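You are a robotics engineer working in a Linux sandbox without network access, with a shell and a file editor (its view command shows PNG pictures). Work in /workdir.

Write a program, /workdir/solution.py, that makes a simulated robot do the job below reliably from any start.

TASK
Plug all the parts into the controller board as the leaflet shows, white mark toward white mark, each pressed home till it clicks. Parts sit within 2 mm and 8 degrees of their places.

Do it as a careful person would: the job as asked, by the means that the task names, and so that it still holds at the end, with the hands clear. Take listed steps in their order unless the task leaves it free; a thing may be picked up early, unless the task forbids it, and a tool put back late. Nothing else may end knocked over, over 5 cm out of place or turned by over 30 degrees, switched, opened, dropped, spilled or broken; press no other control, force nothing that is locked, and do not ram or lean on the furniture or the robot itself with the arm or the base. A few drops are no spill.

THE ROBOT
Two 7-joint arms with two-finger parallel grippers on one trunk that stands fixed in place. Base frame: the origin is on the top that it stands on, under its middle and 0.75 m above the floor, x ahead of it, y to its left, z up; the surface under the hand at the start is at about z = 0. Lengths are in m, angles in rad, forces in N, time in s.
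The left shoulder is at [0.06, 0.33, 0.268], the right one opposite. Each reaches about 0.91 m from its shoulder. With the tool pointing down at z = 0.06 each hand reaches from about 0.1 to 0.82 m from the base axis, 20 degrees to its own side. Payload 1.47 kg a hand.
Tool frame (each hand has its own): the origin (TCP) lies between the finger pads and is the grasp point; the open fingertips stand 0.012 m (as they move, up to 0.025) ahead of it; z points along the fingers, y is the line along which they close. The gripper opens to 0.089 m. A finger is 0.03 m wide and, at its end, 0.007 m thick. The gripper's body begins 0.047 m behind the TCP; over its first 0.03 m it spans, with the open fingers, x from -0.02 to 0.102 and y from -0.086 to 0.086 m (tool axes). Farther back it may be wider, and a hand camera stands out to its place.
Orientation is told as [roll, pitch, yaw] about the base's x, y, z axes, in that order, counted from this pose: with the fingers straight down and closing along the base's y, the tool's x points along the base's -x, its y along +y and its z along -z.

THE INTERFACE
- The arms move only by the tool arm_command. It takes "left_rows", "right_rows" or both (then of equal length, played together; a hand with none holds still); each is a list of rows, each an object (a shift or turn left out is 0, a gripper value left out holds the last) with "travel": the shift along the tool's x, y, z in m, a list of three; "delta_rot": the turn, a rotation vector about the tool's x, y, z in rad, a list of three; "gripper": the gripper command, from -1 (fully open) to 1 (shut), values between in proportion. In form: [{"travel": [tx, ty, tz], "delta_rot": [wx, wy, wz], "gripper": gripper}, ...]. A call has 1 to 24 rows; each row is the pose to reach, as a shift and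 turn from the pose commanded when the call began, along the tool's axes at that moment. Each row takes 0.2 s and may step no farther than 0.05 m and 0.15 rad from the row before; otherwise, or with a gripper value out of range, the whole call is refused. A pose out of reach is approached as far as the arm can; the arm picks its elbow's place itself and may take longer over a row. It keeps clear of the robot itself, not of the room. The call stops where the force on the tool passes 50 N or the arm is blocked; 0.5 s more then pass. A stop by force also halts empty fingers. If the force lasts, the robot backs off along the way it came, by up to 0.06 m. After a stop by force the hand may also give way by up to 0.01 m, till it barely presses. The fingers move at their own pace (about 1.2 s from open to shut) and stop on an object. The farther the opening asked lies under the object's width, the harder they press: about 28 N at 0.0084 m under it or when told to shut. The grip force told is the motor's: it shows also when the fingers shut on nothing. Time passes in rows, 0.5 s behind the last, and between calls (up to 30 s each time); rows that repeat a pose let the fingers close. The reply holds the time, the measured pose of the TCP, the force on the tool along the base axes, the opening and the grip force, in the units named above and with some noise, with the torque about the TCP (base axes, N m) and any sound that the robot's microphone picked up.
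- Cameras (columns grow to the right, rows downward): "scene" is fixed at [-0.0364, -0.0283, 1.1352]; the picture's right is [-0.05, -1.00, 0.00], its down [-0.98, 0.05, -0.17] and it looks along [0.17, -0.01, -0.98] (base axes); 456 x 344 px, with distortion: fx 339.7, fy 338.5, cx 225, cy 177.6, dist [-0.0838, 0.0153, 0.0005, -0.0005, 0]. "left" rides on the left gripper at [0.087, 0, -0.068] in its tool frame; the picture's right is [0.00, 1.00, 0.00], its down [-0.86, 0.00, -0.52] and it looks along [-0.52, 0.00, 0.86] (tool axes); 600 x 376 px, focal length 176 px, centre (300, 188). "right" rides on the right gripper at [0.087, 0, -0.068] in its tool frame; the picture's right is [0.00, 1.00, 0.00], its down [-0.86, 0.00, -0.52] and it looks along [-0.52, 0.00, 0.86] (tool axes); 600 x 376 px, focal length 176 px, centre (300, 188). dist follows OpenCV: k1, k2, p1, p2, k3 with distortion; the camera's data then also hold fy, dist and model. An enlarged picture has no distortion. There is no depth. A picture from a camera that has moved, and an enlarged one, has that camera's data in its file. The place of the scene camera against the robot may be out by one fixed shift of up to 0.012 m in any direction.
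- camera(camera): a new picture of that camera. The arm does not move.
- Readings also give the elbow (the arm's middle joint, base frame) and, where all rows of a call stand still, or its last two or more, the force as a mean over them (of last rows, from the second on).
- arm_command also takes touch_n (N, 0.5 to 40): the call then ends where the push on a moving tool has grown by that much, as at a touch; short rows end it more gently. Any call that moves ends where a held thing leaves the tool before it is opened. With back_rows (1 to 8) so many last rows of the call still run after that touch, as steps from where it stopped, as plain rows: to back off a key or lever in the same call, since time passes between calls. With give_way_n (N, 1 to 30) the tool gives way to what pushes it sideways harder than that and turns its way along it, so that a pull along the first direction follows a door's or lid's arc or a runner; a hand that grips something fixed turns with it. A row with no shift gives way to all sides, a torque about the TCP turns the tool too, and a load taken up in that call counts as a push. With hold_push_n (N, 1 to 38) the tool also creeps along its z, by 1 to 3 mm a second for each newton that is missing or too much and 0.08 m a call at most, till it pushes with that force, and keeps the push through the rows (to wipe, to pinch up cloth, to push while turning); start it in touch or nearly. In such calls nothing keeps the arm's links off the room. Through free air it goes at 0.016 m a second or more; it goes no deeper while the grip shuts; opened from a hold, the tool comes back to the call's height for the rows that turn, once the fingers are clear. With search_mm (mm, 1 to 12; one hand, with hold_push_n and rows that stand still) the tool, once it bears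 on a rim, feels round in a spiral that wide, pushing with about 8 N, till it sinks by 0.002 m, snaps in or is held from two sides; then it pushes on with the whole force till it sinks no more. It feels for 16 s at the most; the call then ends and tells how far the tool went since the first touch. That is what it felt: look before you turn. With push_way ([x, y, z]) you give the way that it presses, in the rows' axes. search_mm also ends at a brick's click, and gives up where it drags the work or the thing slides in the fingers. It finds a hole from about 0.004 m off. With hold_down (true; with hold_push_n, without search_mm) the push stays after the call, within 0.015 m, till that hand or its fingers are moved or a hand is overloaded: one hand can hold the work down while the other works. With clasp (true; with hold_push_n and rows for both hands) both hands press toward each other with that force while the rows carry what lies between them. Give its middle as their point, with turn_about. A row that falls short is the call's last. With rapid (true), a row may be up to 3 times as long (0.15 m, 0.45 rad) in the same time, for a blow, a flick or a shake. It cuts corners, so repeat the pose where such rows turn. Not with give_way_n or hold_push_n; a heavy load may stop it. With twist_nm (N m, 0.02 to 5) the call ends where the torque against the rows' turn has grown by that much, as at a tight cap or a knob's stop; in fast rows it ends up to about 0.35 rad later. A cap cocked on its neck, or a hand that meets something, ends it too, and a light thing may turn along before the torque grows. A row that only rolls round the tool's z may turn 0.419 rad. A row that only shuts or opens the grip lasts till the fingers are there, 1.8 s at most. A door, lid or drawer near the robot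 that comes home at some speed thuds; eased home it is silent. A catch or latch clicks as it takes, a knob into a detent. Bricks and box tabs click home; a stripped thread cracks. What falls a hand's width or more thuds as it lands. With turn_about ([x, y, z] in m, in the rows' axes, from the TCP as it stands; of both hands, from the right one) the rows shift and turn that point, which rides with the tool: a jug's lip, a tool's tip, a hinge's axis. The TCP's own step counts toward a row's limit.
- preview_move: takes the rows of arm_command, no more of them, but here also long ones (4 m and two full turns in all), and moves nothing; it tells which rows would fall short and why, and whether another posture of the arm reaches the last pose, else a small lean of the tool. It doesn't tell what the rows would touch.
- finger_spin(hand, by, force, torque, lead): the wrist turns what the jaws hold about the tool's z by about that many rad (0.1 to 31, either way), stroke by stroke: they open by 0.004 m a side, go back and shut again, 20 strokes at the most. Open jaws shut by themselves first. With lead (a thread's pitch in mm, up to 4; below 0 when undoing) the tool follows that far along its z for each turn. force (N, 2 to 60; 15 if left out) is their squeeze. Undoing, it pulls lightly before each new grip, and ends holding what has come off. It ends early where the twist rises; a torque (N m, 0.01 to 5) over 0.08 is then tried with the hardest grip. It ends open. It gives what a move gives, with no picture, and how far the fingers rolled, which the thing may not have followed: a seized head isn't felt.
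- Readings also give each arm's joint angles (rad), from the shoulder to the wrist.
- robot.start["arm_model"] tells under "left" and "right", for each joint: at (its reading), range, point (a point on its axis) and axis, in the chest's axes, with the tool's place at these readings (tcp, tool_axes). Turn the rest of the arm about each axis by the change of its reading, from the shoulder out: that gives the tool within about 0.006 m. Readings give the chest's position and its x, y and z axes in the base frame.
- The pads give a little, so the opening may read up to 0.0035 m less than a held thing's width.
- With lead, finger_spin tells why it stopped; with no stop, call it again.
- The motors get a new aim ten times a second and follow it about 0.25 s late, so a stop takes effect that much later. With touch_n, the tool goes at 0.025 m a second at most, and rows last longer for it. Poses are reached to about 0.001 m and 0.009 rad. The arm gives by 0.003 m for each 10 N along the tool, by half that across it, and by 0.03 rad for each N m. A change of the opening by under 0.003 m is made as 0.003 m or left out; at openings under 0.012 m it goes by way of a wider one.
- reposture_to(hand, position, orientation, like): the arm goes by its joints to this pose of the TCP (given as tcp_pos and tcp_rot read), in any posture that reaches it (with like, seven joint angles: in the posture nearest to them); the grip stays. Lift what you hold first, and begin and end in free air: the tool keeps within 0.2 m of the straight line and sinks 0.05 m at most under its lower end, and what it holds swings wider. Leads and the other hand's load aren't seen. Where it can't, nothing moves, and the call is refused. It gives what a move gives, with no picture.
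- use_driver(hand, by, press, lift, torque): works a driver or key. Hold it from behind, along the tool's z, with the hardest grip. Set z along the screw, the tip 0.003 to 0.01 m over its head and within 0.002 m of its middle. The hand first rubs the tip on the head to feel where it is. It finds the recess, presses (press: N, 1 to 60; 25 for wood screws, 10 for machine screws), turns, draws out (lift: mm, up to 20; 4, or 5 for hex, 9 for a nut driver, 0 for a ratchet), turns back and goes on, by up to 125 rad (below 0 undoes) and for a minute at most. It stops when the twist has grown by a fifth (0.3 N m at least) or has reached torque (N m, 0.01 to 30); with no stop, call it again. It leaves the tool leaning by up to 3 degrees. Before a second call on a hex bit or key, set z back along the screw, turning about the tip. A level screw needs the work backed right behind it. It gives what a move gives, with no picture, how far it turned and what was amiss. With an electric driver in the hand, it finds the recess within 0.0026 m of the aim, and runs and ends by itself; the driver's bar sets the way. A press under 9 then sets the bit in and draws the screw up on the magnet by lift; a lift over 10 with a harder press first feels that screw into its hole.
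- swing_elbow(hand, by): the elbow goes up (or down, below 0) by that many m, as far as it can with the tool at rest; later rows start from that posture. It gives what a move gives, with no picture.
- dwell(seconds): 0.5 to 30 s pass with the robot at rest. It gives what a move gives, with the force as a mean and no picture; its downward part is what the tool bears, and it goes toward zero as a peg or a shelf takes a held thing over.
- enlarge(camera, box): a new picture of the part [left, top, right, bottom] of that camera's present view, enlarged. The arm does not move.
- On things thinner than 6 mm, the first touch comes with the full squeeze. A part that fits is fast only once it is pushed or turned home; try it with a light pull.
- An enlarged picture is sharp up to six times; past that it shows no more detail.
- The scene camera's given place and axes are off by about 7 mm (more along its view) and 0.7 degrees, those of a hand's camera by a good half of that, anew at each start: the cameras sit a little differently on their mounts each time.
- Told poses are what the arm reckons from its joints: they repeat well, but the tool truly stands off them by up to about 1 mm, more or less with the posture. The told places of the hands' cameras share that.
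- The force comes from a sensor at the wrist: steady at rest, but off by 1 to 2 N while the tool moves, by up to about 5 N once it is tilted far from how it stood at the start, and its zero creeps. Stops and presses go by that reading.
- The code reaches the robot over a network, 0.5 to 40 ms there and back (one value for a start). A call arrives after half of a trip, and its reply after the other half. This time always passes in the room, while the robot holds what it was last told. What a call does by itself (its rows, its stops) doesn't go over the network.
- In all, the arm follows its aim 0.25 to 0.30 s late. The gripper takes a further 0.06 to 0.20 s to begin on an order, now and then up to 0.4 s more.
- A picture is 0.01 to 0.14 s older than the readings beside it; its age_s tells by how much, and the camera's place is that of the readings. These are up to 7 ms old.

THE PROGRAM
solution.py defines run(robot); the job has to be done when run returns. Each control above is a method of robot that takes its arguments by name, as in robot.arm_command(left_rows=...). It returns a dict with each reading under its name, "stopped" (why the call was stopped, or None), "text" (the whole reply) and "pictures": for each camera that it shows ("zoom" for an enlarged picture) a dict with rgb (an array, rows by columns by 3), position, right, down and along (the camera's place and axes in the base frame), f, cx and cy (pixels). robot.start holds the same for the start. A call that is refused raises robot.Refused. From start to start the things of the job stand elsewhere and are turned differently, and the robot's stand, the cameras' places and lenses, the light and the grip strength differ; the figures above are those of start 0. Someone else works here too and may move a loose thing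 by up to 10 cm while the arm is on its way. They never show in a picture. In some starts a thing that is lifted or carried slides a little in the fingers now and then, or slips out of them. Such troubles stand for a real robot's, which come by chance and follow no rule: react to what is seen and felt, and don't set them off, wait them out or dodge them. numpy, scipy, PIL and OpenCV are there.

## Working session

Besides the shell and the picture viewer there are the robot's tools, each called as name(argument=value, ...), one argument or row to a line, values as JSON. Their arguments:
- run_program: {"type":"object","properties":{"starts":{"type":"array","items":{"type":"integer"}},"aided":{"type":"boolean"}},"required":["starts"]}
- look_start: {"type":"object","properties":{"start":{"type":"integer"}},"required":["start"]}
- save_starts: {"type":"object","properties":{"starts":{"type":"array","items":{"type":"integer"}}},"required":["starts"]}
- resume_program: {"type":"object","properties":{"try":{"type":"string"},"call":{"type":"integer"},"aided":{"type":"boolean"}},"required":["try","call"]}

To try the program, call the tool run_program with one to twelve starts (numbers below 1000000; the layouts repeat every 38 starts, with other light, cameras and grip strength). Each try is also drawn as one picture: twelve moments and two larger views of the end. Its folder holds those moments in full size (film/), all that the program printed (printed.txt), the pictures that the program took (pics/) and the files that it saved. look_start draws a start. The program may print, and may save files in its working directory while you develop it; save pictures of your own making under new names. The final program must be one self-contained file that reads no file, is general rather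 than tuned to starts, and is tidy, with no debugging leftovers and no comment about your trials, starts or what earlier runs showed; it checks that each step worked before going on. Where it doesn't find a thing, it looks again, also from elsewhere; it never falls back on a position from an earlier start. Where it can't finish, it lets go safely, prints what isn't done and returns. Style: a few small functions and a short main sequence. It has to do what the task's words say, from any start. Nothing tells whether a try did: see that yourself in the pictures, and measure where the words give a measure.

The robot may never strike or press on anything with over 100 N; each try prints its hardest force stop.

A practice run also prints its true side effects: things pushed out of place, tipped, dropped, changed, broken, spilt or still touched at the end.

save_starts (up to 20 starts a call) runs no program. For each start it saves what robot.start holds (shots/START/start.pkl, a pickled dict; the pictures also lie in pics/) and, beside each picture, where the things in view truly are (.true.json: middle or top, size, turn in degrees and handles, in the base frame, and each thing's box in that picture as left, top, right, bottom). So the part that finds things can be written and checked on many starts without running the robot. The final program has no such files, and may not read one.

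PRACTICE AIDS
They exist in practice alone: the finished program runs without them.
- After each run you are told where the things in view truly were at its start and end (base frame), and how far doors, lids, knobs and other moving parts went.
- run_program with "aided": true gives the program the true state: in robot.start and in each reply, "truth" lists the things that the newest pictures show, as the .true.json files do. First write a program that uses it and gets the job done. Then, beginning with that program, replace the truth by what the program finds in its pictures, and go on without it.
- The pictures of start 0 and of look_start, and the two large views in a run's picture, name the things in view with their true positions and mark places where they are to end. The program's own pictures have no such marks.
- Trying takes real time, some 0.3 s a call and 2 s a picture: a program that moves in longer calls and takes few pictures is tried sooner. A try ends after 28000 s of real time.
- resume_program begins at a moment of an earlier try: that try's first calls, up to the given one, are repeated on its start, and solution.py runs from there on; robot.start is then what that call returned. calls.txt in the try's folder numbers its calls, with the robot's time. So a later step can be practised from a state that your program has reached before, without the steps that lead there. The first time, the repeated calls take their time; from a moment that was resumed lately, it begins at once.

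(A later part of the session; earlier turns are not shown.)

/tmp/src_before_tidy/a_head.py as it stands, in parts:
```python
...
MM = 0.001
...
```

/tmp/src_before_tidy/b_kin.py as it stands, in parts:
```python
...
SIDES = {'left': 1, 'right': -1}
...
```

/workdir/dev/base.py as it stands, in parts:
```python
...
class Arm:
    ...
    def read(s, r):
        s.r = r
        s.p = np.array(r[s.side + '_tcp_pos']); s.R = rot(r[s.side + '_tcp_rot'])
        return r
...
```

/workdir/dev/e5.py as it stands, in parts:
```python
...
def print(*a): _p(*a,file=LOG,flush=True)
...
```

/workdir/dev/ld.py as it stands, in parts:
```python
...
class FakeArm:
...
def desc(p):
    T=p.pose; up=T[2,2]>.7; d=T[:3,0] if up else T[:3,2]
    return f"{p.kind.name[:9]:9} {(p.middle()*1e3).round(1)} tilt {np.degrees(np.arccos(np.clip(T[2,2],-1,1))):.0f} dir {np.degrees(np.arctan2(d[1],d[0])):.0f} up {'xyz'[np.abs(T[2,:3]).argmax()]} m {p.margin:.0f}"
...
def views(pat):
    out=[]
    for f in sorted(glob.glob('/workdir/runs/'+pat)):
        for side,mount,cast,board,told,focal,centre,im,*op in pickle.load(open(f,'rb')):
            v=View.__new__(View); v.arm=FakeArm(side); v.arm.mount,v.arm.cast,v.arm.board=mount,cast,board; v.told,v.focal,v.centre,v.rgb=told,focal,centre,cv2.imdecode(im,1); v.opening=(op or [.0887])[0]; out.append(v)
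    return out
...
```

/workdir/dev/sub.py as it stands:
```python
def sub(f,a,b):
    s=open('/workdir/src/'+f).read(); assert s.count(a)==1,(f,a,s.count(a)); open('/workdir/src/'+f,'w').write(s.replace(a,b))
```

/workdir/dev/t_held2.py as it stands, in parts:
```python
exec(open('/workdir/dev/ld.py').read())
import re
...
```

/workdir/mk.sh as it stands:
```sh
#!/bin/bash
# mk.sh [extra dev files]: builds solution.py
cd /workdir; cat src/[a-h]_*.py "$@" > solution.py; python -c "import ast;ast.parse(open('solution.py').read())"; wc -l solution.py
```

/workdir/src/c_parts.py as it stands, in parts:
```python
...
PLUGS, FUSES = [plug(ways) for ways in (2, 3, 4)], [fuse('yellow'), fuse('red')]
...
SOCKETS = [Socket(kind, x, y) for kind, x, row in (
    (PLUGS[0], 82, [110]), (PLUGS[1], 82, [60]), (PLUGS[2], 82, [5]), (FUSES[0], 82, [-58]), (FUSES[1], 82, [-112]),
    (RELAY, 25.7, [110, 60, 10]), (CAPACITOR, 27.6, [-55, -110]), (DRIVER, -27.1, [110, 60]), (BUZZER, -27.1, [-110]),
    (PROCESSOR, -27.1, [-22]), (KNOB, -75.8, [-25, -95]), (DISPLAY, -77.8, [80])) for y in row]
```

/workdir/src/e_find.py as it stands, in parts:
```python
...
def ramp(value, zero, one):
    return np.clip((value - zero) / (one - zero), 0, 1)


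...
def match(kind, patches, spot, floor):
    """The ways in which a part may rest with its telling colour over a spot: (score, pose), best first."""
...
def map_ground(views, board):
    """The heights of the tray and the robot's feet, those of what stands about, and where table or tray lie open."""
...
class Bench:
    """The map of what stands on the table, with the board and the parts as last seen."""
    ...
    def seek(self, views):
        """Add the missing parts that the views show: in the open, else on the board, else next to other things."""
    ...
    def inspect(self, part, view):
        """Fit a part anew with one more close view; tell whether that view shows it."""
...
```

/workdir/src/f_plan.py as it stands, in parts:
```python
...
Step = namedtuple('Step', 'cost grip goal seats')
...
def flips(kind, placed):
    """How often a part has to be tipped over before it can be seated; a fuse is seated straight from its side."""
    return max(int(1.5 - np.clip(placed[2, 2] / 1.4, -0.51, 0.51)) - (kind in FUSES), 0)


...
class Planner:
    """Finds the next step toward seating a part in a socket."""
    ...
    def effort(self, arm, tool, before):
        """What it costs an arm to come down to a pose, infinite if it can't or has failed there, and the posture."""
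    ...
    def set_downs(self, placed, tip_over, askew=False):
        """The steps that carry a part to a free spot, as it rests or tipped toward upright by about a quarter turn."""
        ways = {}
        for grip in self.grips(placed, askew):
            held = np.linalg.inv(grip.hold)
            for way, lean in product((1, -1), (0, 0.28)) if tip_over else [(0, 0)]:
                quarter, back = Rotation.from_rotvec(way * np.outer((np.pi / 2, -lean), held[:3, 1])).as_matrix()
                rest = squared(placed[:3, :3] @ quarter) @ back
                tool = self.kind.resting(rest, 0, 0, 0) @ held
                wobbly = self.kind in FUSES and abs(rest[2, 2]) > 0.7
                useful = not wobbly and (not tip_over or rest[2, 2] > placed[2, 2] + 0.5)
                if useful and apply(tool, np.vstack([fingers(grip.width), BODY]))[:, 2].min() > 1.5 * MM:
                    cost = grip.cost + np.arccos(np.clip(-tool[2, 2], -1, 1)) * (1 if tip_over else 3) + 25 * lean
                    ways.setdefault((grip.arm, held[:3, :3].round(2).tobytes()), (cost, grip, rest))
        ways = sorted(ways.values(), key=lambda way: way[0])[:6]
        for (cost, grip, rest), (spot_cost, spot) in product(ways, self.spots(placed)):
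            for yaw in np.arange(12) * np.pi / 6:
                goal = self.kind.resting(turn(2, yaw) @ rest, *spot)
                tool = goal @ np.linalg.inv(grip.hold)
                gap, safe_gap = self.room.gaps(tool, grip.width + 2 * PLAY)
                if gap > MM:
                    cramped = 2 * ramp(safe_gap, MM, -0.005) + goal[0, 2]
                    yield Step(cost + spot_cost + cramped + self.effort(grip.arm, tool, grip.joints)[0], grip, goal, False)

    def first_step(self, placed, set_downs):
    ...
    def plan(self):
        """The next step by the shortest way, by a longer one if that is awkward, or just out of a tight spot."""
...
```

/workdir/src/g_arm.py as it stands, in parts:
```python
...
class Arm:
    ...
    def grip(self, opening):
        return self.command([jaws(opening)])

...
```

```bash
cd /workdir && python - <<'EOF'
exec(open('dev/sub.py').read())
sub('f_plan.py', """                    cramped = 2 * ramp(safe_gap, MM, -0.005) + goal[0, 2]
                    yield Step(cost + spot_cost + cramped + self.effort(grip.arm, tool, grip.joints)[0], grip, goal, False)
""", """                    effort = self.effort(grip.arm, tool, grip.joints)[0] + 2 * ramp(safe_gap, MM, -0.005) + goal[0, 2]
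                    yield Step(cost + spot_cost + effort, grip, goal, False)
""")
EOF
./mk.sh; cat dev/ld.py; cat dev/t_plan.py | head -30; cat dev/t_seek.py | head -30; ls runs | tail -12; ls runs/029_start33 | head -30; df -h /workdir | tail -1
```

```text
1670 solution.py
import glob,pickle,sys,json,time
for f in sorted(glob.glob('/workdir/src/[a-h]_*.py')): exec(compile(open(f).read(),f,'exec'))
np.set_printoptions(precision=2,suppress=True,linewidth=170)
class FakeArm:
    def __init__(s,side): s.side,s.mount,s.board,s.width=side,np.eye(4),None,.0887; s.joints=np.array([0,0,0,2,0,1.2,0.])
    def hovers(s,t): return False
    def parked(s): return False
def load(n):
    A={s:FakeArm(s) for s in SIDES}
    V=[View(A[s],p,cv2.imdecode(im,1)) for s,p,im in pickle.load(open(sorted(glob.glob(f'/workdir/runs/01[01]_start{n}/out.pkl'))[-1],'rb'))]
    return A,V
def truth(n):
    T={}
    for c in ['scene','left','right']:
        for t in json.load(open(f'/workdir/shots/{n}/pics/000_{c}.true.json'))['things']: T[(t['name'],tuple(t['centre']))]=t
    return list(T.values())
def save(im,n='a'): cv2.imwrite(f'/tmp/{n}.png',np.ascontiguousarray(im[...,::-1]) if im.ndim==3 else im)
def cal(n,pr=False):
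    A,V=load(n)
    for k,s in enumerate(SIDES):
        W=V[5*k:5*k+5]; b=find_board(W[0],find_marks(W[0],.2)); c=0; A[s].board=calibrate(A[s],W,raised(b,BOARD_TOP-b[2,3]))
        if pr:
            M=[match_marks(v,find_marks(v,.08),A[s].board) for v in W]
            print(n,s,c,[len(m[1]) for m in M],np.array([np.abs(mark_errors([m],A[s].board)).mean()*.2 for m in M if len(m[1])]),A[s].mount[:3,3]*1000,rotvec(A[s].mount[:3,:3])*1000,A[s].board[:2,3]*1000,round(np.degrees(rotvec(A[s].board[:3,:3])[2]),2))
    return A,[V[i] for i in (0,4,5,9)]
def warp(v,P):
    uv=v.project(P).astype('f4'); return cv2.remap(v.rgb,uv[...,0],uv[...,1],cv2.INTER_LINEAR)
NAMES={'plug-in relay':RELAY,'smoothing capacitor':CAPACITOR,'two-way terminal plug':PLUGS[0],'three-way terminal plug':PLUGS[1],'four-way terminal plug':PLUGS[2],'yellow plug-in fuse':FUSES[0],'red plug-in fuse':FUSES[1],'motor driver module':DRIVER,'processor module':PROCESSOR,'plug-in buzzer':BUZZER,'display module':DISPLAY,'orange pointer knob':KNOB}
def desc(p):
    T=p.pose; up=T[2,2]>.7; d=T[:3,0] if up else T[:3,2]
    return f"{p.kind.name[:9]:9} {(p.middle()*1e3).round(1)} tilt {np.degrees(np.arccos(np.clip(T[2,2],-1,1))):.0f} dir {np.degrees(np.arctan2(d[1],d[0])):.0f} up {'xyz'[np.abs(T[2,:3]).argmax()]} m {p.margin:.0f}"
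def overlay(v,p,r=.04,g=.0004):
    m=p.middle(); P=Patch(v,m,g,Known(pose((9,9,0)),[]),(2*r,2*r)); im=v.sample(sheet(P.corner,P.shape,g)).copy(); c=np.zeros(P.shape,'u1'); d,w=P.draw(p.kind,p.pose); c[w[1:]]=d
    e=(c!=np.roll(c,1,0))|(c!=np.roll(c,1,1)); im[e]=im[e]//2+(127,0,127); return im[::-1,::-1]
KINDS={s.kind.name:s.kind for s in SOCKETS}
def mkbench(ground,level,B,S):
    if isinstance(ground,tuple): return Bench(*(np.round(g.astype('f4'),4) for g in ground),level,B,S)
    tall=(ground>.0095)&(np.abs(ground-.017)>1e-4)&(np.arange(1000)[:,None]>400)
    return Bench(ground*~tall,ground*tall,level,B,S)
def bench(run,i=0):
    f=sorted(glob.glob(f'/workdir/runs/{run}'+('' if run[-1]=='/' else '*/')+'bench*.pkl'),key=lambda f:int(f.split('bench')[1][:-4]))[i]
    ground,level,B,P,*S=pickle.load(open(f,'rb')); b=mkbench(ground,level,B,[SOCKETS[i] for i in sum(S,[])]); b.loose=[Part(KINDS[k],T) for k,T in P]; return b
def TP(p,tilt,yaw): return pose(np.array(p)*MM,turn(2,np.radians(yaw))@turn(1,-np.radians(tilt))@DOWN)
def arm_at(side,q,w=.089,board=None):
    a=Arm.__new__(Arm); a.side=side; a.joints=np.array(q,float); a.tool=pose(*forward(side,a.joints)[2:]); a.width=w; a.load=np.zeros((0,3)); g=a.sign=SIDES[side]; a.home=viewpoint((0.2,0.6*g,0.47),0.6*g,0.2); a.board=board; return a
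def views(pat):
    out=[]
    for f in sorted(glob.glob('/workdir/runs/'+pat)):
        for side,mount,cast,board,told,focal,centre,im,*op in pickle.load(open(f,'rb')):
            v=View.__new__(View); v.arm=FakeArm(side); v.arm.mount,v.arm.cast,v.arm.board=mount,cast,board; v.told,v.focal,v.centre,v.rgb=told,focal,centre,cv2.imdecode(im,1); v.opening=(op or [.0887])[0]; out.append(v)
    return out
def getbench(n):
    if glob.glob(f'/workdir/runs/017_start{n}/bench*'): return bench(f'017_start{n}/')
    ground,level,B,P=pickle.load(open(f'/tmp/bench{n}.pkl','rb')); b=mkbench(ground,level,B,[]); b.loose=[Part(list(NAMES.values())[k],T) for k,T in P]; return b
def compare(n,b,tol=3):
    T=[t for t in truth(n%38) if t['name'] in NAMES]; seen=set()
    for p in b.loose:
        t=min(T,key=lambda t:np.linalg.norm(t['centre']-p.middle())); e=(p.middle()-t['centre'])*1e3
        if np.linalg.norm(e)<20: seen.add(id(t))
        if np.linalg.norm(e)<20 and (NAMES[t['name']] is not p.kind or np.linalg.norm(e)>tol): print(' ',n,desc(p),'|',t['name'],e.round(1),t['yaw'],t['tilt'])
    for t in T:
        if id(t) not in seen and not any(np.linalg.norm(np.subtract(t['centre'],u['centre']))<.01 for u in T if id(u) in seen): print(' ',n,'MISSED',t['name'],t['centre'],t['yaw'],t['tilt'])
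exec(open('dev/ld.py').read())
def sdesc(st,placed):
    g=st.grip; a=placed@np.linalg.inv(g.hold); b=st.goal@np.linalg.inv(g.hold)
    f=lambda T:f"tilt {np.degrees(np.arcsin(-T[2,0])):3.0f} yaw {np.degrees(np.arctan2(-T[0,1],T[1,1])):4.0f} z {T[2,3]*1e3:3.0f}"
    return f"{g.arm.side[0]} c{g.cost:4.1f}/{st.cost:4.1f} w{g.width*1e3:4.1f} {f(a)} -> {'SEAT' if st.seats else (st.goal[:2,3]*1e3).round()} {f(b)} q{g.joints.round(1)} tip/foot {apply(np.linalg.inv(g.hold),fingers(g.width))[:,2].min()*1e3:.1f}"
if __name__=='__main__':
  for n in map(int,sys.argv[1:]):
    ground,level,B,P=pickle.load(open(f'/tmp/bench{n}.pkl','rb')); b=Bench(ground,level,B,[]); b.loose=[Part(list(NAMES.values())[k],T) for k,T in P]
    A=[FakeArm(s) for s in SIDES]
    for a in A: a.board=B
    print('START',n,B[:2,3])
    for so in SOCKETS:
        p=min((p for p in b.loose if p.kind is so.kind),key=lambda p:flips(p.kind,p.pose))
        for _ in range(5):
            t=time.time(); st=Planner(b,A,p,so,[]).plan()
            print(f"{p.kind.name[:8]:8} {(p.middle()[:2]*1e3).round()} {time.time()-t:.1f}s",st and sdesc(st,p.pose),flush=True)
            if st is None or st.seats: break
            p.pose=st.goal
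        b.loose.remove(p); b.seated.append(so)
exec(open('dev/ld.py').read())
for n in map(int,sys.argv[1:]):
    A,V=cal(n); B=A['right'].board
    for a in A.values(): a.cast=white_balance([v for v in V if v.arm is a][0],B)
    t=time.time(); b=Bench(*map_ground(V,B),B,[]); b.seek(V,V,B); print('START',n,round(time.time()-t),len(b.loose))
    T=[t for t in truth(n) if t['name'] in NAMES]
    for p in b.loose:
        t=min(T,key=lambda t:np.linalg.norm(t['centre']-p.middle())); e=(p.middle()-t['centre'])*1e3
        bad=NAMES[t['name']] is not p.kind or np.linalg.norm(e)>3
        if bad: print(' ',desc(p),'|',(e.round(1),t['yaw'],t['tilt']) if np.linalg.norm(e)<20 else '')
    pickle.dump((b.ground,b.level,b.board,[(list(NAMES.values()).index(p.kind),p.pose) for p in b.loose]),open(f'/tmp/bench{n}.pkl','wb'))
027_start9
028_start9
029_start33
029_start38
029_start40
029_start41
029_start45
029_start59
029_start68
029_start80
029_start88
029_start95
bench1419.pkl
bench74.pkl
calls.txt
film
film.png
h041.pkl
h046.pkl
h065.pkl
h068.pkl
log.txt
pics
printed.txt
solution.py
survey1419.pkl
survey74.pkl
v001_part.pkl
v002_part.pkl
v003_part.pkl
v004_part.pkl
v005_part.pkl
v006_part.pkl
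v007_board.pkl
v008_part.pkl
v009_part.pkl
v010_part.pkl
v011_part.pkl
v012_part.pkl
v013_board.pkl
v014_part.pkl
v015_part.pkl
/dev/vda        252G   14G   69G  17% /
```

```bash
cd /workdir && cat > /tmp/reg.py <<'EOF'
import sys
src=sys.argv[1]
exec(open('/workdir/dev/ld.py').read().replace('/workdir/src/',src+'/'))
V=views('029_start33/survey74.pkl'); B=V[0].arm.board
b=Bench(*map_ground(V,B),B,[]); b.seek(V)
for p in b.loose: print(desc(p))
v=views('029_start33/v001_part.pkl')[0]
p=[p for p in b.loose if p.kind is PLUGS[0]][0]
print(b.inspect(p,v),desc(p))
A=[FakeArm(s) for s in SIDES]
for so in SOCKETS[:9]:
    p=min((p for p in b.loose if p.kind is so.kind),key=lambda p:-flips(p.kind,p.pose))
    st=Planner(b,A,p,so,[]).plan(); print(p.kind.name, st and (round(st.cost,3), st.goal[:3,3]))
EOF
(timeout 250 python /tmp/reg.py /workdir/src > /tmp/r1.txt 2>&1 &  timeout 250 python /tmp/reg.py /tmp/src_before_tidy > /tmp/r0.txt 2>&1; wait); diff /tmp/r0.txt /tmp/r1.txt && echo same; tail -12 /tmp/r1.txt
```

```text
same
motor dri [276.8 601.3   8.4] tilt 94 dir -90 up y m 0
buzzer    [ 239.1 -110.1   14.5] tilt 0 dir 4 up z m 0
True 2-way plu [355.3 577.   12.4] tilt 89 dir -1 up x m 333
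2-way plug (np.float64(16.345), array([0.28, 0.43, 0.01]))
3-way plug (np.float64(17.95), array([0.28, 0.43, 0.01]))
4-way plug (np.float64(14.428), array([ 0.32, -0.12,  0.01]))
yellow fuse (np.float64(15.685), array([ 0.33, -0.13,  0.01]))
red fuse (np.float64(13.53), array([ 0.33, -0.13,  0.01]))
relay (np.float64(14.553), array([ 0.33, -0.11,  0.01]))
relay (np.float64(14.282), array([ 0.33, -0.11,  0.01]))
relay (np.float64(14.018), array([ 0.33, -0.11,  0.01]))
capacitor (np.float64(13.084), array([ 0.21, -0.05,  0.01]))
```

```bash
cd /workdir && python - <<'EOF'
import glob,re,collections
d=collections.defaultdict(list)
for r in sorted(glob.glob('runs/*')):
    m=re.match(r'runs/(\d+)_start(\d+)',r)
    if m and int(m[1])>=18: d[int(m[2])%38].append(f'{m[1]}:{m[2]}')
for k in range(38): print(k,d[k])
EOF
./mk.sh dev/hooks.py
```

```text
0 ['018:0', '029:38']
1 ['024:39']
2 ['018:2', '019:2', '020:2', '029:40']
3 ['018:3', '019:3', '022:3', '029:41']
4 ['025:42', '029:80']
5 ['018:5', '024:43']
6 ['026:6']
7 ['018:7', '022:7', '023:7', '029:45']
8 ['026:8']
9 ['026:9', '027:9', '028:9']
10 ['025:48']
11 ['020:11', '024:49']
12 ['025:50', '029:88']
13 ['026:13']
14 ['018:14', '024:52']
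15 ['026:15']
16 ['018:16', '025:54']
17 ['024:55']
18 ['026:18', '027:18']
19 ['027:57', '029:95']
20 ['024:58']
21 ['018:21', '021:21', '022:21', '029:59']
22 ['025:60']
23 ['024:61']
24 ['026:24']
25 ['025:63']
26 ['026:26']
27 ['027:27']
28 ['024:66']
29 ['027:29']
30 ['022:30', '023:30', '029:68']
31 ['025:69']
32 ['027:32']
33 ['027:33', '029:33']
34 ['027:34']
35 ['027:35']
36 ['027:36']
37 ['025:75']
1766 solution.py
```

run_program(
  starts=[68,57,77,81,87,90,93,96,99,104,113],
  aided=true,
)

```text
start 68: the program ran to its end; ended at 3306 s after 838 calls; force stops 1, the hardest at 50 N; side effects: none; picture: runs/030_start68/film.png
truly, at the start (base frame, m): plug-in relay middle [0.428, 0.013, 0.016], turned 137.0 degrees; plug-in relay middle [0.382, 0.01, 0.016], turned 15.0 degrees; plug-in relay middle [0.287, -0.435, 0.016], turned -74.0 degrees; smoothing capacitor middle [0.404, -0.376, 0.016], turned 91.0 degrees; smoothing capacitor middle [0.303, -0.551, 0.016], turned -79.0 degrees; two-way terminal plug middle [0.448, 0.108, 0.013], turned -9.0 degrees; three-way terminal plug middle [0.209, 0.121, 0.013], turned 98.0 degrees; four-way terminal plug middle [0.379, -0.472, 0.013], turned -43.0 degrees; yellow plug-in fuse middle [0.488, -0.22, 0.009], turned 122.0 degrees; red plug-in fuse middle [0.218, -0.581, 0.01], turned 88.0 degrees; motor driver module middle [0.281, 0.125, 0.013], turned 75.0 degrees; motor driver module middle [0.282, 0.173, 0.013], turned 19.0 degrees; processor module middle [0.165, -0.298, 0.008], turned 75.0 degrees; plug-in buzzer middle [0.379, -0.557, 0.015], turned 166.0 degrees; display module middle [0.115, 0.005, 0.009], turned -104.0 degrees; orange pointer knob middle [0.132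, -0.453, 0.009], turned -162.0 degrees
truly, at the end (base frame, m): plug-in relay middle [0.356, -0.17, 0.038], turned -90.0 degrees; plug-in relay middle [0.356, -0.07, 0.038], turned -90.0 degrees; plug-in relay middle [0.356, -0.12, 0.038], turned -90.0 degrees; smoothing capacitor middle [0.358, -0.29, 0.038], turned -87.0 degrees; smoothing capacitor middle [0.358, -0.235, 0.038], turned -89.0 degrees; two-way terminal plug middle [0.412, -0.07, 0.033], turned -89.0 degrees; three-way terminal plug middle [0.412, -0.12, 0.033], turned -90.0 degrees; four-way terminal plug middle [0.412, -0.175, 0.033], turned -90.0 degrees; yellow plug-in fuse middle [0.412, -0.238, 0.036], turned 90.0 degrees; red plug-in fuse middle [0.412, -0.292, 0.036], turned 90.0 degrees; motor driver module middle [0.303, -0.07, 0.032], turned -90.0 degrees; motor driver module middle [0.303, -0.12, 0.032], turned -90.0 degrees; processor module middle [0.165, -0.298, 0.008], turned 75.0 degrees; plug-in buzzer middle [0.376, -0.56, 0.015], turned 143.0 degrees; display module middle [0.115, 0.005, 0.009], turned -104.0 degrees; orange pointer knob middle [0.132, -0.453, 0.009], turned -162.0 degrees
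the buzzer was not gripped
the buzzer was not gripped
the buzzer was not gripped

start 57: the program ran to its end; ended at 3336 s after 1377 calls; force stops 0; side effects: none; picture: runs/030_start57/film.png
truly, at the start (base frame, m): plug-in relay middle [0.361, 0.144, 0.016], turned 81.0 degrees; plug-in relay middle [0.44, 0.032, 0.011], turned -5.0 degrees; plug-in relay middle [0.368, -0.328, 0.016], turned -165.0 degrees; smoothing capacitor middle [0.25, -0.28, 0.016], turned -109.0 degrees; smoothing capacitor middle [0.247, -0.465, 0.016], turned -156.0 degrees; two-way terminal plug middle [0.434, 0.163, 0.008], turned 13.0 degrees; three-way terminal plug middle [0.122, 0.225, 0.008], turned 79.0 degrees; four-way terminal plug middle [0.392, -0.395, 0.013], turned -45.0 degrees; yellow plug-in fuse middle [0.436, -0.135, 0.007], turned 95.0 degrees; motor driver module middle [0.19, 0.315, 0.013], turned -155.0 degrees; motor driver module middle [0.171, 0.273, 0.013], turned -66.0 degrees; processor module middle [0.119, -0.11, 0.008], turned 89.0 degrees; plug-in buzzer middle [0.309, -0.464, 0.015], turned -55.0 degrees; display module middle [0.205, 0.118, 0.014], turned -29.0 degrees; orange pointer knob middle [0.361, 0.186, 0.014], turned -53.0 degrees; controller leaflet middle [0.565, -0.26, 0.133], turned -90.0 degrees
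truly, at the end (base frame, m): plug-in relay middle [0.306, -0.02, 0.038], turned -90.0 degrees; plug-in relay middle [0.306, -0.07, 0.038], turned -90.0 degrees; plug-in relay middle [0.306, 0.03, 0.038], turned -90.0 degrees; smoothing capacitor middle [0.308, -0.135, 0.038], turned -91.0 degrees; smoothing capacitor middle [0.308, -0.19, 0.038], turned -91.0 degrees; two-way terminal plug middle [0.362, 0.03, 0.033], turned -90.0 degrees; three-way terminal plug middle [0.361, -0.02, 0.033], turned -90.0 degrees; four-way terminal plug middle [0.362, -0.075, 0.033], turned -90.0 degrees; yellow plug-in fuse middle [0.362, -0.138, 0.036], turned -90.0 degrees; red plug-in fuse middle [0.362, -0.192, 0.036], turned 89.0 degrees; motor driver module middle [0.253, -0.02, 0.032], turned -90.0 degrees; motor driver module middle [0.253, 0.03, 0.032], turned -90.0 degrees; processor module middle [0.253, -0.102, 0.029], turned -90.0 degrees; plug-in buzzer middle [0.253, -0.19, 0.03], turned 27.0 degrees; display module middle [0.205, 0.118, 0.014], turned -29.0 degrees; orange pointer knob middle [0.188, -0.394, 0.014], turned 122.0 degrees
a part has slipped out of the fingers
the 3-way plug was not gripped
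the 3-way plug is not where it seemed to be
a part has slipped out of the fingers
a part has slipped out of the fingers
a part has slipped out of the fingers
the yellow fuse was not gripped
a part has slipped out of the fingers
stopped (right hand): the arm was blocked; the commanded pose is now the measured one
a part has slipped out of the fingers

start 77: the program ran to its end; ended at 3339 s after 841 calls; force stops 0; side effects: none; picture: runs/030_start77/film.png
truly, at the start (base frame, m): plug-in relay middle [0.371, 0.224, 0.016], turned -173.0 degrees; plug-in relay middle [0.303, 0.207, 0.016], turned 87.0 degrees; plug-in relay middle [0.432, -0.291, 0.016], turned 66.0 degrees; smoothing capacitor middle [0.397, -0.178, 0.016], turned -163.0 degrees; two-way terminal plug middle [0.381, 0.317, 0.013], turned -54.0 degrees; three-way terminal plug middle [0.282, 0.306, 0.013], turned 95.0 degrees; four-way terminal plug middle [0.436, -0.418, 0.008], turned 174.0 degrees; yellow plug-in fuse middle [0.443, -0.163, 0.01], turned 164.0 degrees; red plug-in fuse middle [0.172, -0.313, 0.005], turned 92.0 degrees; motor driver module middle [0.211, 0.38, 0.013], turned 136.0 degrees; motor driver module middle [0.171, 0.34, 0.008], turned -109.0 degrees; processor module middle [0.096, -0.143, 0.008], turned -176.0 degrees; plug-in buzzer middle [0.404, -0.356, 0.015], turned 94.0 degrees; display module middle [0.24, 0.214, 0.014], turned -11.0 degrees; orange pointer knob middle [0.133, -0.252, 0.009], turned -82.0 degrees; orange pointer knob middle [0.379, 0.409, 0.014], turned -106.0 degrees
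truly, at the end (base frame, m): plug-in relay middle [0.356, 0.08, 0.038], turned -90.0 degrees; plug-in relay middle [0.356, 0.13, 0.038], turned -90.0 degrees; plug-in relay middle [0.356, 0.03, 0.038], turned -90.0 degrees; smoothing capacitor middle [0.358, -0.035, 0.038], turned -87.0 degrees; smoothing capacitor middle [0.358, -0.09, 0.038], turned -91.0 degrees; two-way terminal plug middle [0.412, 0.13, 0.033], turned -90.0 degrees; three-way terminal plug middle [0.412, 0.08, 0.033], turned -90.0 degrees; four-way terminal plug middle [0.412, 0.025, 0.033], turned -90.0 degrees; yellow plug-in fuse middle [0.412, -0.038, 0.036], turned 90.0 degrees; red plug-in fuse middle [0.412, -0.092, 0.036], turned 90.0 degrees; motor driver module middle [0.518, 0.48, 0.008], turned 166.0 degrees; motor driver module middle [0.268, 0.289, 0.013], turned -139.0 degrees; processor module middle [0.096, -0.143, 0.008], turned -176.0 degrees; plug-in buzzer middle [0.404, -0.356, 0.015], turned 94.0 degrees; display module middle [0.24, 0.214, 0.014], turned -11.0 degrees; orange pointer knob middle [0.133, -0.252, 0.009], turned -82.0 degrees
a part has slipped out of the fingers
a part has slipped out of the fingers
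a part has slipped out of the fingers
the motor driver was not gripped
the motor driver was not gripped

start 81: the program did not end by itself; ended at 72 s after 106 calls; force stops 0; side effects: none; picture: runs/030_start81/film.png
truly, at the start (base frame, m): plug-in relay middle [0.442, 0.454, 0.016], turned 72.0 degrees; plug-in relay middle [0.349, 0.433, 0.016], turned -113.0 degrees; plug-in relay middle [0.321, -0.03, 0.016], turned -118.0 degrees; smoothing capacitor middle [0.433, 0.033, 0.016], turned -56.0 degrees; smoothing capacitor middle [0.285, -0.14, 0.016], turned 77.0 degrees; two-way terminal plug middle [0.388, 0.59, 0.013], turned 77.0 degrees; three-way terminal plug middle [0.271, 0.547, 0.013], turned 1.0 degrees; four-way terminal plug middle [0.405, -0.041, 0.013], turned -94.0 degrees; yellow plug-in fuse middle [0.496, 0.131, 0.005], turned -120.0 degrees; red plug-in fuse middle [0.073, -0.135, 0.005], turned 115.0 degrees; motor driver module middle [0.289, 0.653, 0.008], turned 165.0 degrees; motor driver module middle [0.233, 0.621, 0.013], turned 147.0 degrees; processor module middle [0.115, 0.048, 0.008], turned 62.0 degrees; plug-in buzzer middle [0.364, -0.095, 0.015], turned 26.0 degrees; display module middle [0.159, 0.122, 0.01], turned -161.0 degrees; orange pointer knob middle [0.245, -0.07, 0.014], turned -90.0 degrees
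truly, at the end (base frame, m): plug-in relay middle [0.442, 0.454, 0.016], turned 72.0 degrees; plug-in relay middle [0.349, 0.433, 0.016], turned -113.0 degrees; plug-in relay middle [0.321, -0.03, 0.016], turned -118.0 degrees; smoothing capacitor middle [0.433, 0.033, 0.016], turned -56.0 degrees; smoothing capacitor middle [0.285, -0.14, 0.016], turned 77.0 degrees; two-way terminal plug middle [0.388, 0.59, 0.013], turned 77.0 degrees; three-way terminal plug middle [0.271, 0.547, 0.013], turned 1.0 degrees; four-way terminal plug middle [0.405, -0.041, 0.013], turned -94.0 degrees; yellow plug-in fuse middle [0.496, 0.131, 0.005], turned -120.0 degrees; red plug-in fuse middle [0.073, -0.135, 0.005], turned 115.0 degrees; motor driver module middle [0.289, 0.653, 0.008], turned 165.0 degrees; motor driver module middle [0.233, 0.621, 0.013], turned 147.0 degrees; processor module middle [0.115, 0.048, 0.008], turned 62.0 degrees; plug-in buzzer middle [0.364, -0.095, 0.015], turned 26.0 degrees; display module middle [0.159, 0.122, 0.01], turned -161.0 degrees; orange pointer knob middle [0.245, -0.07, 0.014], turned -90.0 degrees

start 87: the program ran to its end; ended at 3302 s after 855 calls; force stops 0; side effects: none; picture: runs/030_start87/film.png
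truly, at the start (base frame, m): plug-in relay middle [0.322, 0.208, 0.016], turned 159.0 degrees; plug-in relay middle [0.282, 0.254, 0.016], turned -23.0 degrees; plug-in relay middle [0.439, -0.281, 0.011], turned -95.0 degrees; smoothing capacitor middle [0.334, -0.185, 0.016], turned -49.0 degrees; smoothing capacitor middle [0.214, -0.282, 0.016], turned -26.0 degrees; two-way terminal plug middle [0.405, 0.323, 0.013], turned -11.0 degrees; three-way terminal plug middle [0.293, 0.339, 0.013], turned -127.0 degrees; four-way terminal plug middle [0.378, -0.344, 0.013], turned -85.0 degrees; yellow plug-in fuse middle [0.435, -0.013, 0.009], turned 79.0 degrees; red plug-in fuse middle [0.124, -0.233, 0.009], turned -35.0 degrees; motor driver module middle [0.259, 0.422, 0.013], turned -20.0 degrees; motor driver module middle [0.218, 0.353, 0.013], turned -129.0 degrees; processor module middle [0.105, 0.059, 0.008], turned -78.0 degrees; plug-in buzzer middle [0.35, -0.258, 0.015], turned -141.0 degrees; display module middle [0.035, 0.138, 0.009], turned 124.0 degrees; orange pointer knob middle [0.169, -0.292, 0.014], turned -107.0 degrees
truly, at the end (base frame, m): plug-in relay middle [0.306, 0.13, 0.038], turned -90.0 degrees; plug-in relay middle [0.306, 0.03, 0.038], turned -90.0 degrees; plug-in relay middle [0.306, 0.08, 0.038], turned -90.0 degrees; smoothing capacitor middle [0.308, -0.035, 0.038], turned -91.0 degrees; smoothing capacitor middle [0.308, -0.09, 0.038], turned -91.0 degrees; two-way terminal plug middle [0.362, 0.13, 0.033], turned -90.0 degrees; three-way terminal plug middle [0.362, 0.08, 0.033], turned -90.0 degrees; four-way terminal plug middle [0.362, 0.025, 0.033], turned -90.0 degrees; yellow plug-in fuse middle [0.362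, -0.038, 0.036], turned 90.0 degrees; red plug-in fuse middle [0.362, -0.092, 0.036], turned 90.0 degrees; motor driver module middle [0.31, 0.27, 0.017], turned 36.0 degrees; motor driver module middle [0.239, 0.24, 0.013], turned -102.0 degrees; processor module middle [0.105, 0.059, 0.008], turned -78.0 degrees; plug-in buzzer middle [0.35, -0.258, 0.015], turned -141.0 degrees; display module middle [0.035, 0.138, 0.009], turned 124.0 degrees; orange pointer knob middle [0.169, -0.292, 0.014], turned -107.0 degrees
the yellow fuse was not gripped

start 90: the program ran to its end; ended at 3311 s after 959 calls; force stops 0; side effects: none; picture: runs/030_start90/film.png
truly, at the start (base frame, m): plug-in relay middle [0.419, 0.203, 0.016], turned -99.0 degrees; plug-in relay middle [0.355, 0.206, 0.016], turned -57.0 degrees; plug-in relay middle [0.368, -0.332, 0.016], turned -169.0 degrees; smoothing capacitor middle [0.373, -0.17, 0.016], turned -23.0 degrees; smoothing capacitor middle [0.316, -0.31, 0.016], turned -37.0 degrees; two-way terminal plug middle [0.385, 0.38, 0.013], turned -120.0 degrees; three-way terminal plug middle [0.22, 0.412, 0.013], turned -59.0 degrees; four-way terminal plug middle [0.526, -0.388, 0.008], turned 123.0 degrees; yellow plug-in fuse middle [0.438, -0.189, 0.01], turned 78.0 degrees; red plug-in fuse middle [0.215, -0.329, 0.01], turned 136.0 degrees; motor driver module middle [0.291, 0.421, 0.013], turned 147.0 degrees; motor driver module middle [0.36, 0.321, 0.013], turned 165.0 degrees; processor module middle [0.073, -0.16, 0.008], turned -30.0 degrees; plug-in buzzer middle [0.298, -0.253, 0.015], turned -13.0 degrees; display module middle [0.1, 0.184, 0.009], turned -94.0 degrees; orange pointer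 knob middle [0.229, -0.278, 0.014], turned -157.0 degrees
truly, at the end (base frame, m): plug-in relay middle [0.356, 0.03, 0.038], turned -90.0 degrees; plug-in relay middle [0.356, 0.13, 0.038], turned -90.0 degrees; plug-in relay middle [0.356, 0.08, 0.038], turned -90.0 degrees; smoothing capacitor middle [0.359, -0.035, 0.038], turned -90.0 degrees; smoothing capacitor middle [0.359, -0.09, 0.038], turned -89.0 degrees; two-way terminal plug middle [0.412, 0.13, 0.033], turned -90.0 degrees; three-way terminal plug middle [0.412, 0.08, 0.033], turned -90.0 degrees; yellow plug-in fuse middle [0.413, -0.038, 0.036], turned 90.0 degrees; red plug-in fuse middle [0.413, -0.092, 0.036], turned 90.0 degrees; motor driver module middle [0.303, 0.13, 0.032], turned -89.0 degrees; motor driver module middle [0.303, 0.08, 0.032], turned -89.0 degrees; processor module middle [0.304, -0.002, 0.029], turned -90.0 degrees; plug-in buzzer middle [0.304, -0.09, 0.03], turned -98.0 degrees; display module middle [0.1, 0.184, 0.009], turned -94.0 degrees; orange pointer knob middle [0.255, -0.075, 0.035], turned -90.0 degrees; orange pointer knob middle [0.255, -0.005, 0.035], turned -91.0 degrees
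a part has slipped out of the fingers

start 93: the program ran to its end; ended at 3020 s after 1311 calls; force stops 2, the hardest at 70 N; side effects: none; picture: runs/030_start93/film.png
truly, at the start (base frame, m): plug-in relay middle [0.365, 0.185, 0.022], turned -90.0 degrees; plug-in relay middle [0.334, -0.469, 0.011], turned 179.0 degrees; smoothing capacitor middle [0.342, -0.256, 0.016], turned -113.0 degrees; smoothing capacitor middle [0.289, -0.361, 0.016], turned 111.0 degrees; two-way terminal plug middle [0.43, 0.248, 0.008], turned -2.0 degrees; three-way terminal plug middle [0.058, 0.229, 0.008], turned 57.0 degrees; four-way terminal plug middle [0.344, -0.309, 0.013], turned -165.0 degrees; yellow plug-in fuse middle [0.444, -0.023, 0.005], turned -152.0 degrees; red plug-in fuse middle [0.187, -0.43, 0.011], turned 147.0 degrees; processor module middle [0.211, -0.247, 0.013], turned -7.0 degrees; plug-in buzzer middle [0.38, -0.382, 0.015], turned -110.0 degrees; orange pointer knob middle [0.198, -0.353, 0.014], turned -34.0 degrees; controller leaflet middle [0.565, -0.21, 0.133], turned -90.0 degrees; controller board middle [0.28, -0.03, 0.02], turned -90.0 degrees; controller kit tray middle [0.28, -0.03, 0.007], turned -90.0 degrees; team t-shirt middle [0.552, 0.213, 0.044], its own corners (two of the hem, then the upper outer ends) [[0.459, 0.205, 0.003], [0.562, 0.231, 0.002], [0.471, 0.088, 0.012], [0.484, 0.272, 0.001]], the middle of its top edge [0.661, 0.181, 0.004], 12% lying open
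truly, at the end (base frame, m): plug-in relay middle [0.306, 0.078, 0.038], turned -91.0 degrees; plug-in relay middle [0.306, 0.028, 0.038], turned -90.0 degrees; plug-in relay middle [0.305, -0.022, 0.038], turned -90.0 degrees; smoothing capacitor middle [0.307, -0.087, 0.038], turned -89.0 degrees; smoothing capacitor middle [0.306, -0.142, 0.038], turned -93.0 degrees; two-way terminal plug middle [0.362, 0.078, 0.033], turned -91.0 degrees; three-way terminal plug middle [0.362, 0.028, 0.033], turned -90.0 degrees; four-way terminal plug middle [0.361, -0.027, 0.033], turned -91.0 degrees; yellow plug-in fuse middle [0.361, -0.09, 0.036], turned 89.0 degrees; red plug-in fuse middle [0.36, -0.144, 0.036], turned 89.0 degrees; motor driver module middle [0.253, 0.079, 0.032], turned -90.0 degrees; motor driver module middle [0.253, 0.029, 0.032], turned -91.0 degrees; processor module middle [0.252, -0.053, 0.029], turned -91.0 degrees; plug-in buzzer middle [0.251, -0.141, 0.03], turned -148.0 degrees; display module middle [0.202, 0.05, 0.03], turned -91.0 degrees; orange pointer knob middle [0.203, -0.056, 0.035], turned -91.0 degrees
the board is not where it was
the yellow fuse did not click

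start 96: the program ran to its end; ended at 3307 s after 979 calls; force stops 1, the hardest at 50 N; side effects: none; picture: runs/030_start96/film.png
truly, at the start (base frame, m): plug-in relay middle [0.504, 0.092, 0.011], turned 163.0 degrees; plug-in relay middle [0.322, 0.213, 0.016], turned 139.0 degrees; plug-in relay middle [0.443, -0.374, 0.016], turned -110.0 degrees; smoothing capacitor middle [0.425, -0.189, 0.016], turned -82.0 degrees; smoothing capacitor middle [0.287, -0.311, 0.016], turned 2.0 degrees; two-way terminal plug middle [0.438, 0.421, 0.013], turned 105.0 degrees; three-way terminal plug middle [0.36, 0.323, 0.013], turned 157.0 degrees; four-way terminal plug middle [0.327, -0.232, 0.013], turned -178.0 degrees; yellow plug-in fuse middle [0.494, -0.017, 0.005], turned -48.0 degrees; red plug-in fuse middle [0.207, -0.352, 0.011], turned 82.0 degrees; motor driver module middle [0.339, 0.458, 0.008], turned 28.0 degrees; motor driver module middle [0.226, 0.395, 0.013], turned -36.0 degrees; processor module middle [0.037, -0.121, 0.008], turned -75.0 degrees; plug-in buzzer middle [0.344, -0.346, 0.015], turned 31.0 degrees; display module middle [0.245, 0.235, 0.014], turned -90.0 degrees; orange pointer knob middle [0.226, -0.28, 0.014], turned -30.0 degrees
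truly, at the end (base frame, m): plug-in relay middle [0.361, 0.025, 0.038], turned -89.0 degrees; plug-in relay middle [0.361, 0.075, 0.038], turned -89.0 degrees; plug-in relay middle [0.36, 0.125, 0.038], turned -89.0 degrees; smoothing capacitor middle [0.364, -0.04, 0.038], turned -88.0 degrees; smoothing capacitor middle [0.364, -0.095, 0.038], turned -86.0 degrees; two-way terminal plug middle [0.416, 0.126, 0.033], turned -89.0 degrees; three-way terminal plug middle [0.417, 0.076, 0.033], turned -89.0 degrees; four-way terminal plug middle [0.417, 0.021, 0.033], turned -89.0 degrees; yellow plug-in fuse middle [0.418, -0.042, 0.036], turned 91.0 degrees; red plug-in fuse middle [0.418, -0.096, 0.036], turned 91.0 degrees; motor driver module middle [0.308, 0.075, 0.032], turned -89.0 degrees; processor module middle [0.308, -0.007, 0.029], turned -89.0 degrees; plug-in buzzer middle [0.309, -0.095, 0.03], turned 90.0 degrees; orange pointer knob middle [0.26, -0.081, 0.035], turned -89.0 degrees; controller board middle [0.335, 0.015, 0.02], turned -89.0 degrees; controller kit tray middle [0.33, 0.02, 0.007], turned -90.0 degrees
a part has slipped out of the fingers
a part has slipped out of the fingers
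a part has slipped out of the fingers

start 99: the program ran to its end; ended at 3318 s after 834 calls; force stops 1, the hardest at 50 N; side effects: none; picture: runs/030_start99/film.png
truly, at the start (base frame, m): plug-in relay middle [0.494, 0.161, 0.011], turned -160.0 degrees; plug-in relay middle [0.33, 0.335, 0.022], turned -90.0 degrees; plug-in relay middle [0.488, -0.186, 0.011], turned 86.0 degrees; smoothing capacitor middle [0.415, -0.095, 0.023], turned -90.0 degrees; smoothing capacitor middle [0.256, -0.34, 0.011], turned -114.0 degrees; two-way terminal plug middle [0.422, 0.453, 0.013], turned 82.0 degrees; three-way terminal plug middle [0.344, 0.438, 0.013], turned 32.0 degrees; four-way terminal plug middle [0.415, -0.231, 0.013], turned -23.0 degrees; yellow plug-in fuse middle [0.332, -0.056, 0.01], turned -24.0 degrees; red plug-in fuse middle [0.204, -0.313, 0.009], turned -4.0 degrees; motor driver module middle [0.293, 0.385, 0.013], turned 43.0 degrees; motor driver module middle [0.292, 0.516, 0.013], turned -38.0 degrees; processor module middle [0.113, -0.082, 0.008], turned 34.0 degrees; plug-in buzzer middle [0.353, -0.168, 0.015], turned 9.0 degrees; display module middle [0.158, 0.268, 0.01], turned -146.0 degrees; orange pointer knob middle [0.115, -0.216, 0.009], turned -139.0 degrees
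truly, at the end (base frame, m): plug-in relay middle [0.36, 0.181, 0.038], turned -89.0 degrees; plug-in relay middle [0.359, 0.231, 0.038], turned -89.0 degrees; plug-in relay middle [0.361, 0.131, 0.038], turned -88.0 degrees; smoothing capacitor middle [0.364, 0.066, 0.038], turned -90.0 degrees; smoothing capacitor middle [0.154, -0.354, 0.011], turned -70.0 degrees; two-way terminal plug middle [0.415, 0.232, 0.033], turned -89.0 degrees; three-way terminal plug middle [0.416, 0.182, 0.033], turned -89.0 degrees; four-way terminal plug middle [0.417, 0.127, 0.033], turned -89.0 degrees; yellow plug-in fuse middle [0.419, 0.064, 0.036], turned 91.0 degrees; red plug-in fuse middle [0.419, 0.01, 0.036], turned 91.0 degrees; motor driver module middle [0.294, 0.386, 0.013], turned 43.0 degrees; motor driver module middle [0.293, 0.515, 0.013], turned -38.0 degrees; processor module middle [0.113, -0.082, 0.008], turned 34.0 degrees; plug-in buzzer middle [0.353, -0.168, 0.015], turned 9.0 degrees; display module middle [0.157, 0.267, 0.009], turned -147.0 degrees; orange pointer knob middle [0.115, -0.216, 0.009], turned -139.0 degrees
the capacitor was not gripped
the capacitor is not where it seemed to be
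the capacitor was not gripped
the capacitor was not gripped
the capacitor was not gripped
the capacitor was not gripped

start 104: the program ran to its end; ended at 3330 s after 950 calls; force stops 0; side effects: none; picture: runs/030_start104/film.png
truly, at the start (base frame, m): plug-in relay middle [0.339, 0.034, 0.016], turned 163.0 degrees; plug-in relay middle [0.499, -0.114, 0.011], turned 146.0 degrees; plug-in relay middle [0.447, -0.566, 0.016], turned -106.0 degrees; smoothing capacitor middle [0.415, -0.395, 0.023], turned -90.0 degrees; smoothing capacitor middle [0.328, -0.493, 0.016], turned -17.0 degrees; two-way terminal plug middle [0.373, 0.13, 0.013], turned 110.0 degrees; three-way terminal plug middle [0.327, 0.207, 0.013], turned 9.0 degrees; four-way terminal plug middle [0.371, -0.543, 0.013], turned 75.0 degrees; yellow plug-in fuse middle [0.495, -0.297, 0.005], turned 95.0 degrees; red plug-in fuse middle [0.206, -0.522, 0.011], turned 68.0 degrees; motor driver module middle [0.3, 0.156, 0.013], turned 76.0 degrees; motor driver module middle [0.326, 0.262, 0.008], turned 77.0 degrees; processor module middle [0.232, -0.411, 0.013], turned -83.0 degrees; plug-in buzzer middle [0.374, -0.453, 0.015], turned -126.0 degrees; display module middle [0.103, -0.063, 0.009], turned -74.0 degrees; orange pointer knob middle [0.118, -0.497, 0.009], turned 156.0 degrees
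truly, at the end (base frame, m): plug-in relay middle [0.356, -0.12, 0.038], turned -90.0 degrees; plug-in relay middle [0.356, -0.17, 0.038], turned -90.0 degrees; plug-in relay middle [0.356, -0.07, 0.038], turned -90.0 degrees; smoothing capacitor middle [0.358, -0.235, 0.038], turned -91.0 degrees; smoothing capacitor middle [0.358, -0.29, 0.038], turned -90.0 degrees; two-way terminal plug middle [0.412, -0.07, 0.033], turned -90.0 degrees; three-way terminal plug middle [0.412, -0.12, 0.033], turned -90.0 degrees; four-way terminal plug middle [0.412, -0.175, 0.033], turned -90.0 degrees; yellow plug-in fuse middle [0.412, -0.238, 0.036], turned 90.0 degrees; red plug-in fuse middle [0.412, -0.292, 0.036], turned 91.0 degrees; motor driver module middle [0.303, -0.12, 0.032], turned -90.0 degrees; motor driver module middle [0.303, -0.07, 0.032], turned -90.0 degrees; processor module middle [0.303, -0.202, 0.029], turned -90.0 degrees; plug-in buzzer middle [0.303, -0.29, 0.03], turned -68.0 degrees; display module middle [0.103, -0.063, 0.009], turned -74.0 degrees; orange pointer knob middle [0.118, -0.497, 0.009], turned 156.0 degrees
a part has slipped out of the fingers
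a part has slipped out of the fingers
the motor driver was not gripped
the motor driver is not where it seemed to be

start 113: the program ran to its end; ended at 2270 s after 960 calls; force stops 0; side effects: none; picture: runs/030_start113/film.png
truly, at the start (base frame, m): plug-in relay middle [0.342, 0.349, 0.016], turned 106.0 degrees; plug-in relay middle [0.347, 0.303, 0.016], turned -173.0 degrees; plug-in relay middle [0.419, -0.218, 0.016], turned 1.0 degrees; smoothing capacitor middle [0.383, -0.076, 0.016], turned 128.0 degrees; smoothing capacitor middle [0.328, -0.213, 0.016], turned 107.0 degrees; two-way terminal plug middle [0.376, 0.476, 0.013], turned 70.0 degrees; three-way terminal plug middle [0.262, 0.52, 0.013], turned -108.0 degrees; four-way terminal plug middle [0.398, -0.15, 0.013], turned 50.0 degrees; yellow plug-in fuse middle [0.493, 0.184, 0.005], turned -101.0 degrees; red plug-in fuse middle [0.179, -0.154, 0.009], turned -99.0 degrees; motor driver module middle [0.225, 0.519, 0.013], turned -84.0 degrees; processor module middle [0.127, -0.042, 0.008], turned -139.0 degrees; plug-in buzzer middle [0.35, -0.157, 0.015], turned 176.0 degrees; display module middle [0.242, 0.306, 0.014], turned 4.0 degrees; orange pointer knob middle [0.217, -0.256, 0.014], turned -115.0 degrees; orange pointer knob middle [0.436, 0.461, 0.014], turned 3.0 degrees
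truly, at the end (base frame, m): plug-in relay middle [0.356, 0.13, 0.038], turned -90.0 degrees; plug-in relay middle [0.356, 0.18, 0.038], turned -90.0 degrees; plug-in relay middle [0.356, 0.23, 0.038], turned -90.0 degrees; smoothing capacitor middle [0.358, 0.065, 0.038], turned -90.0 degrees; smoothing capacitor middle [0.358, 0.01, 0.038], turned -82.0 degrees; two-way terminal plug middle [0.412, 0.23, 0.033], turned -90.0 degrees; three-way terminal plug middle [0.412, 0.18, 0.033], turned -90.0 degrees; four-way terminal plug middle [0.412, 0.125, 0.033], turned -90.0 degrees; yellow plug-in fuse middle [0.412, 0.062, 0.036], turned 90.0 degrees; red plug-in fuse middle [0.412, 0.008, 0.036], turned 90.0 degrees; motor driver module middle [0.303, 0.23, 0.032], turned -90.0 degrees; motor driver module middle [0.303, 0.18, 0.032], turned -90.0 degrees; processor module middle [0.303, 0.098, 0.029], turned -90.0 degrees; plug-in buzzer middle [0.303, 0.01, 0.03], turned 54.0 degrees; display module middle [0.252, 0.2, 0.03], turned -90.0 degrees; orange pointer knob middle [0.254, 0.025, 0.035], turned -90.0 degrees
```

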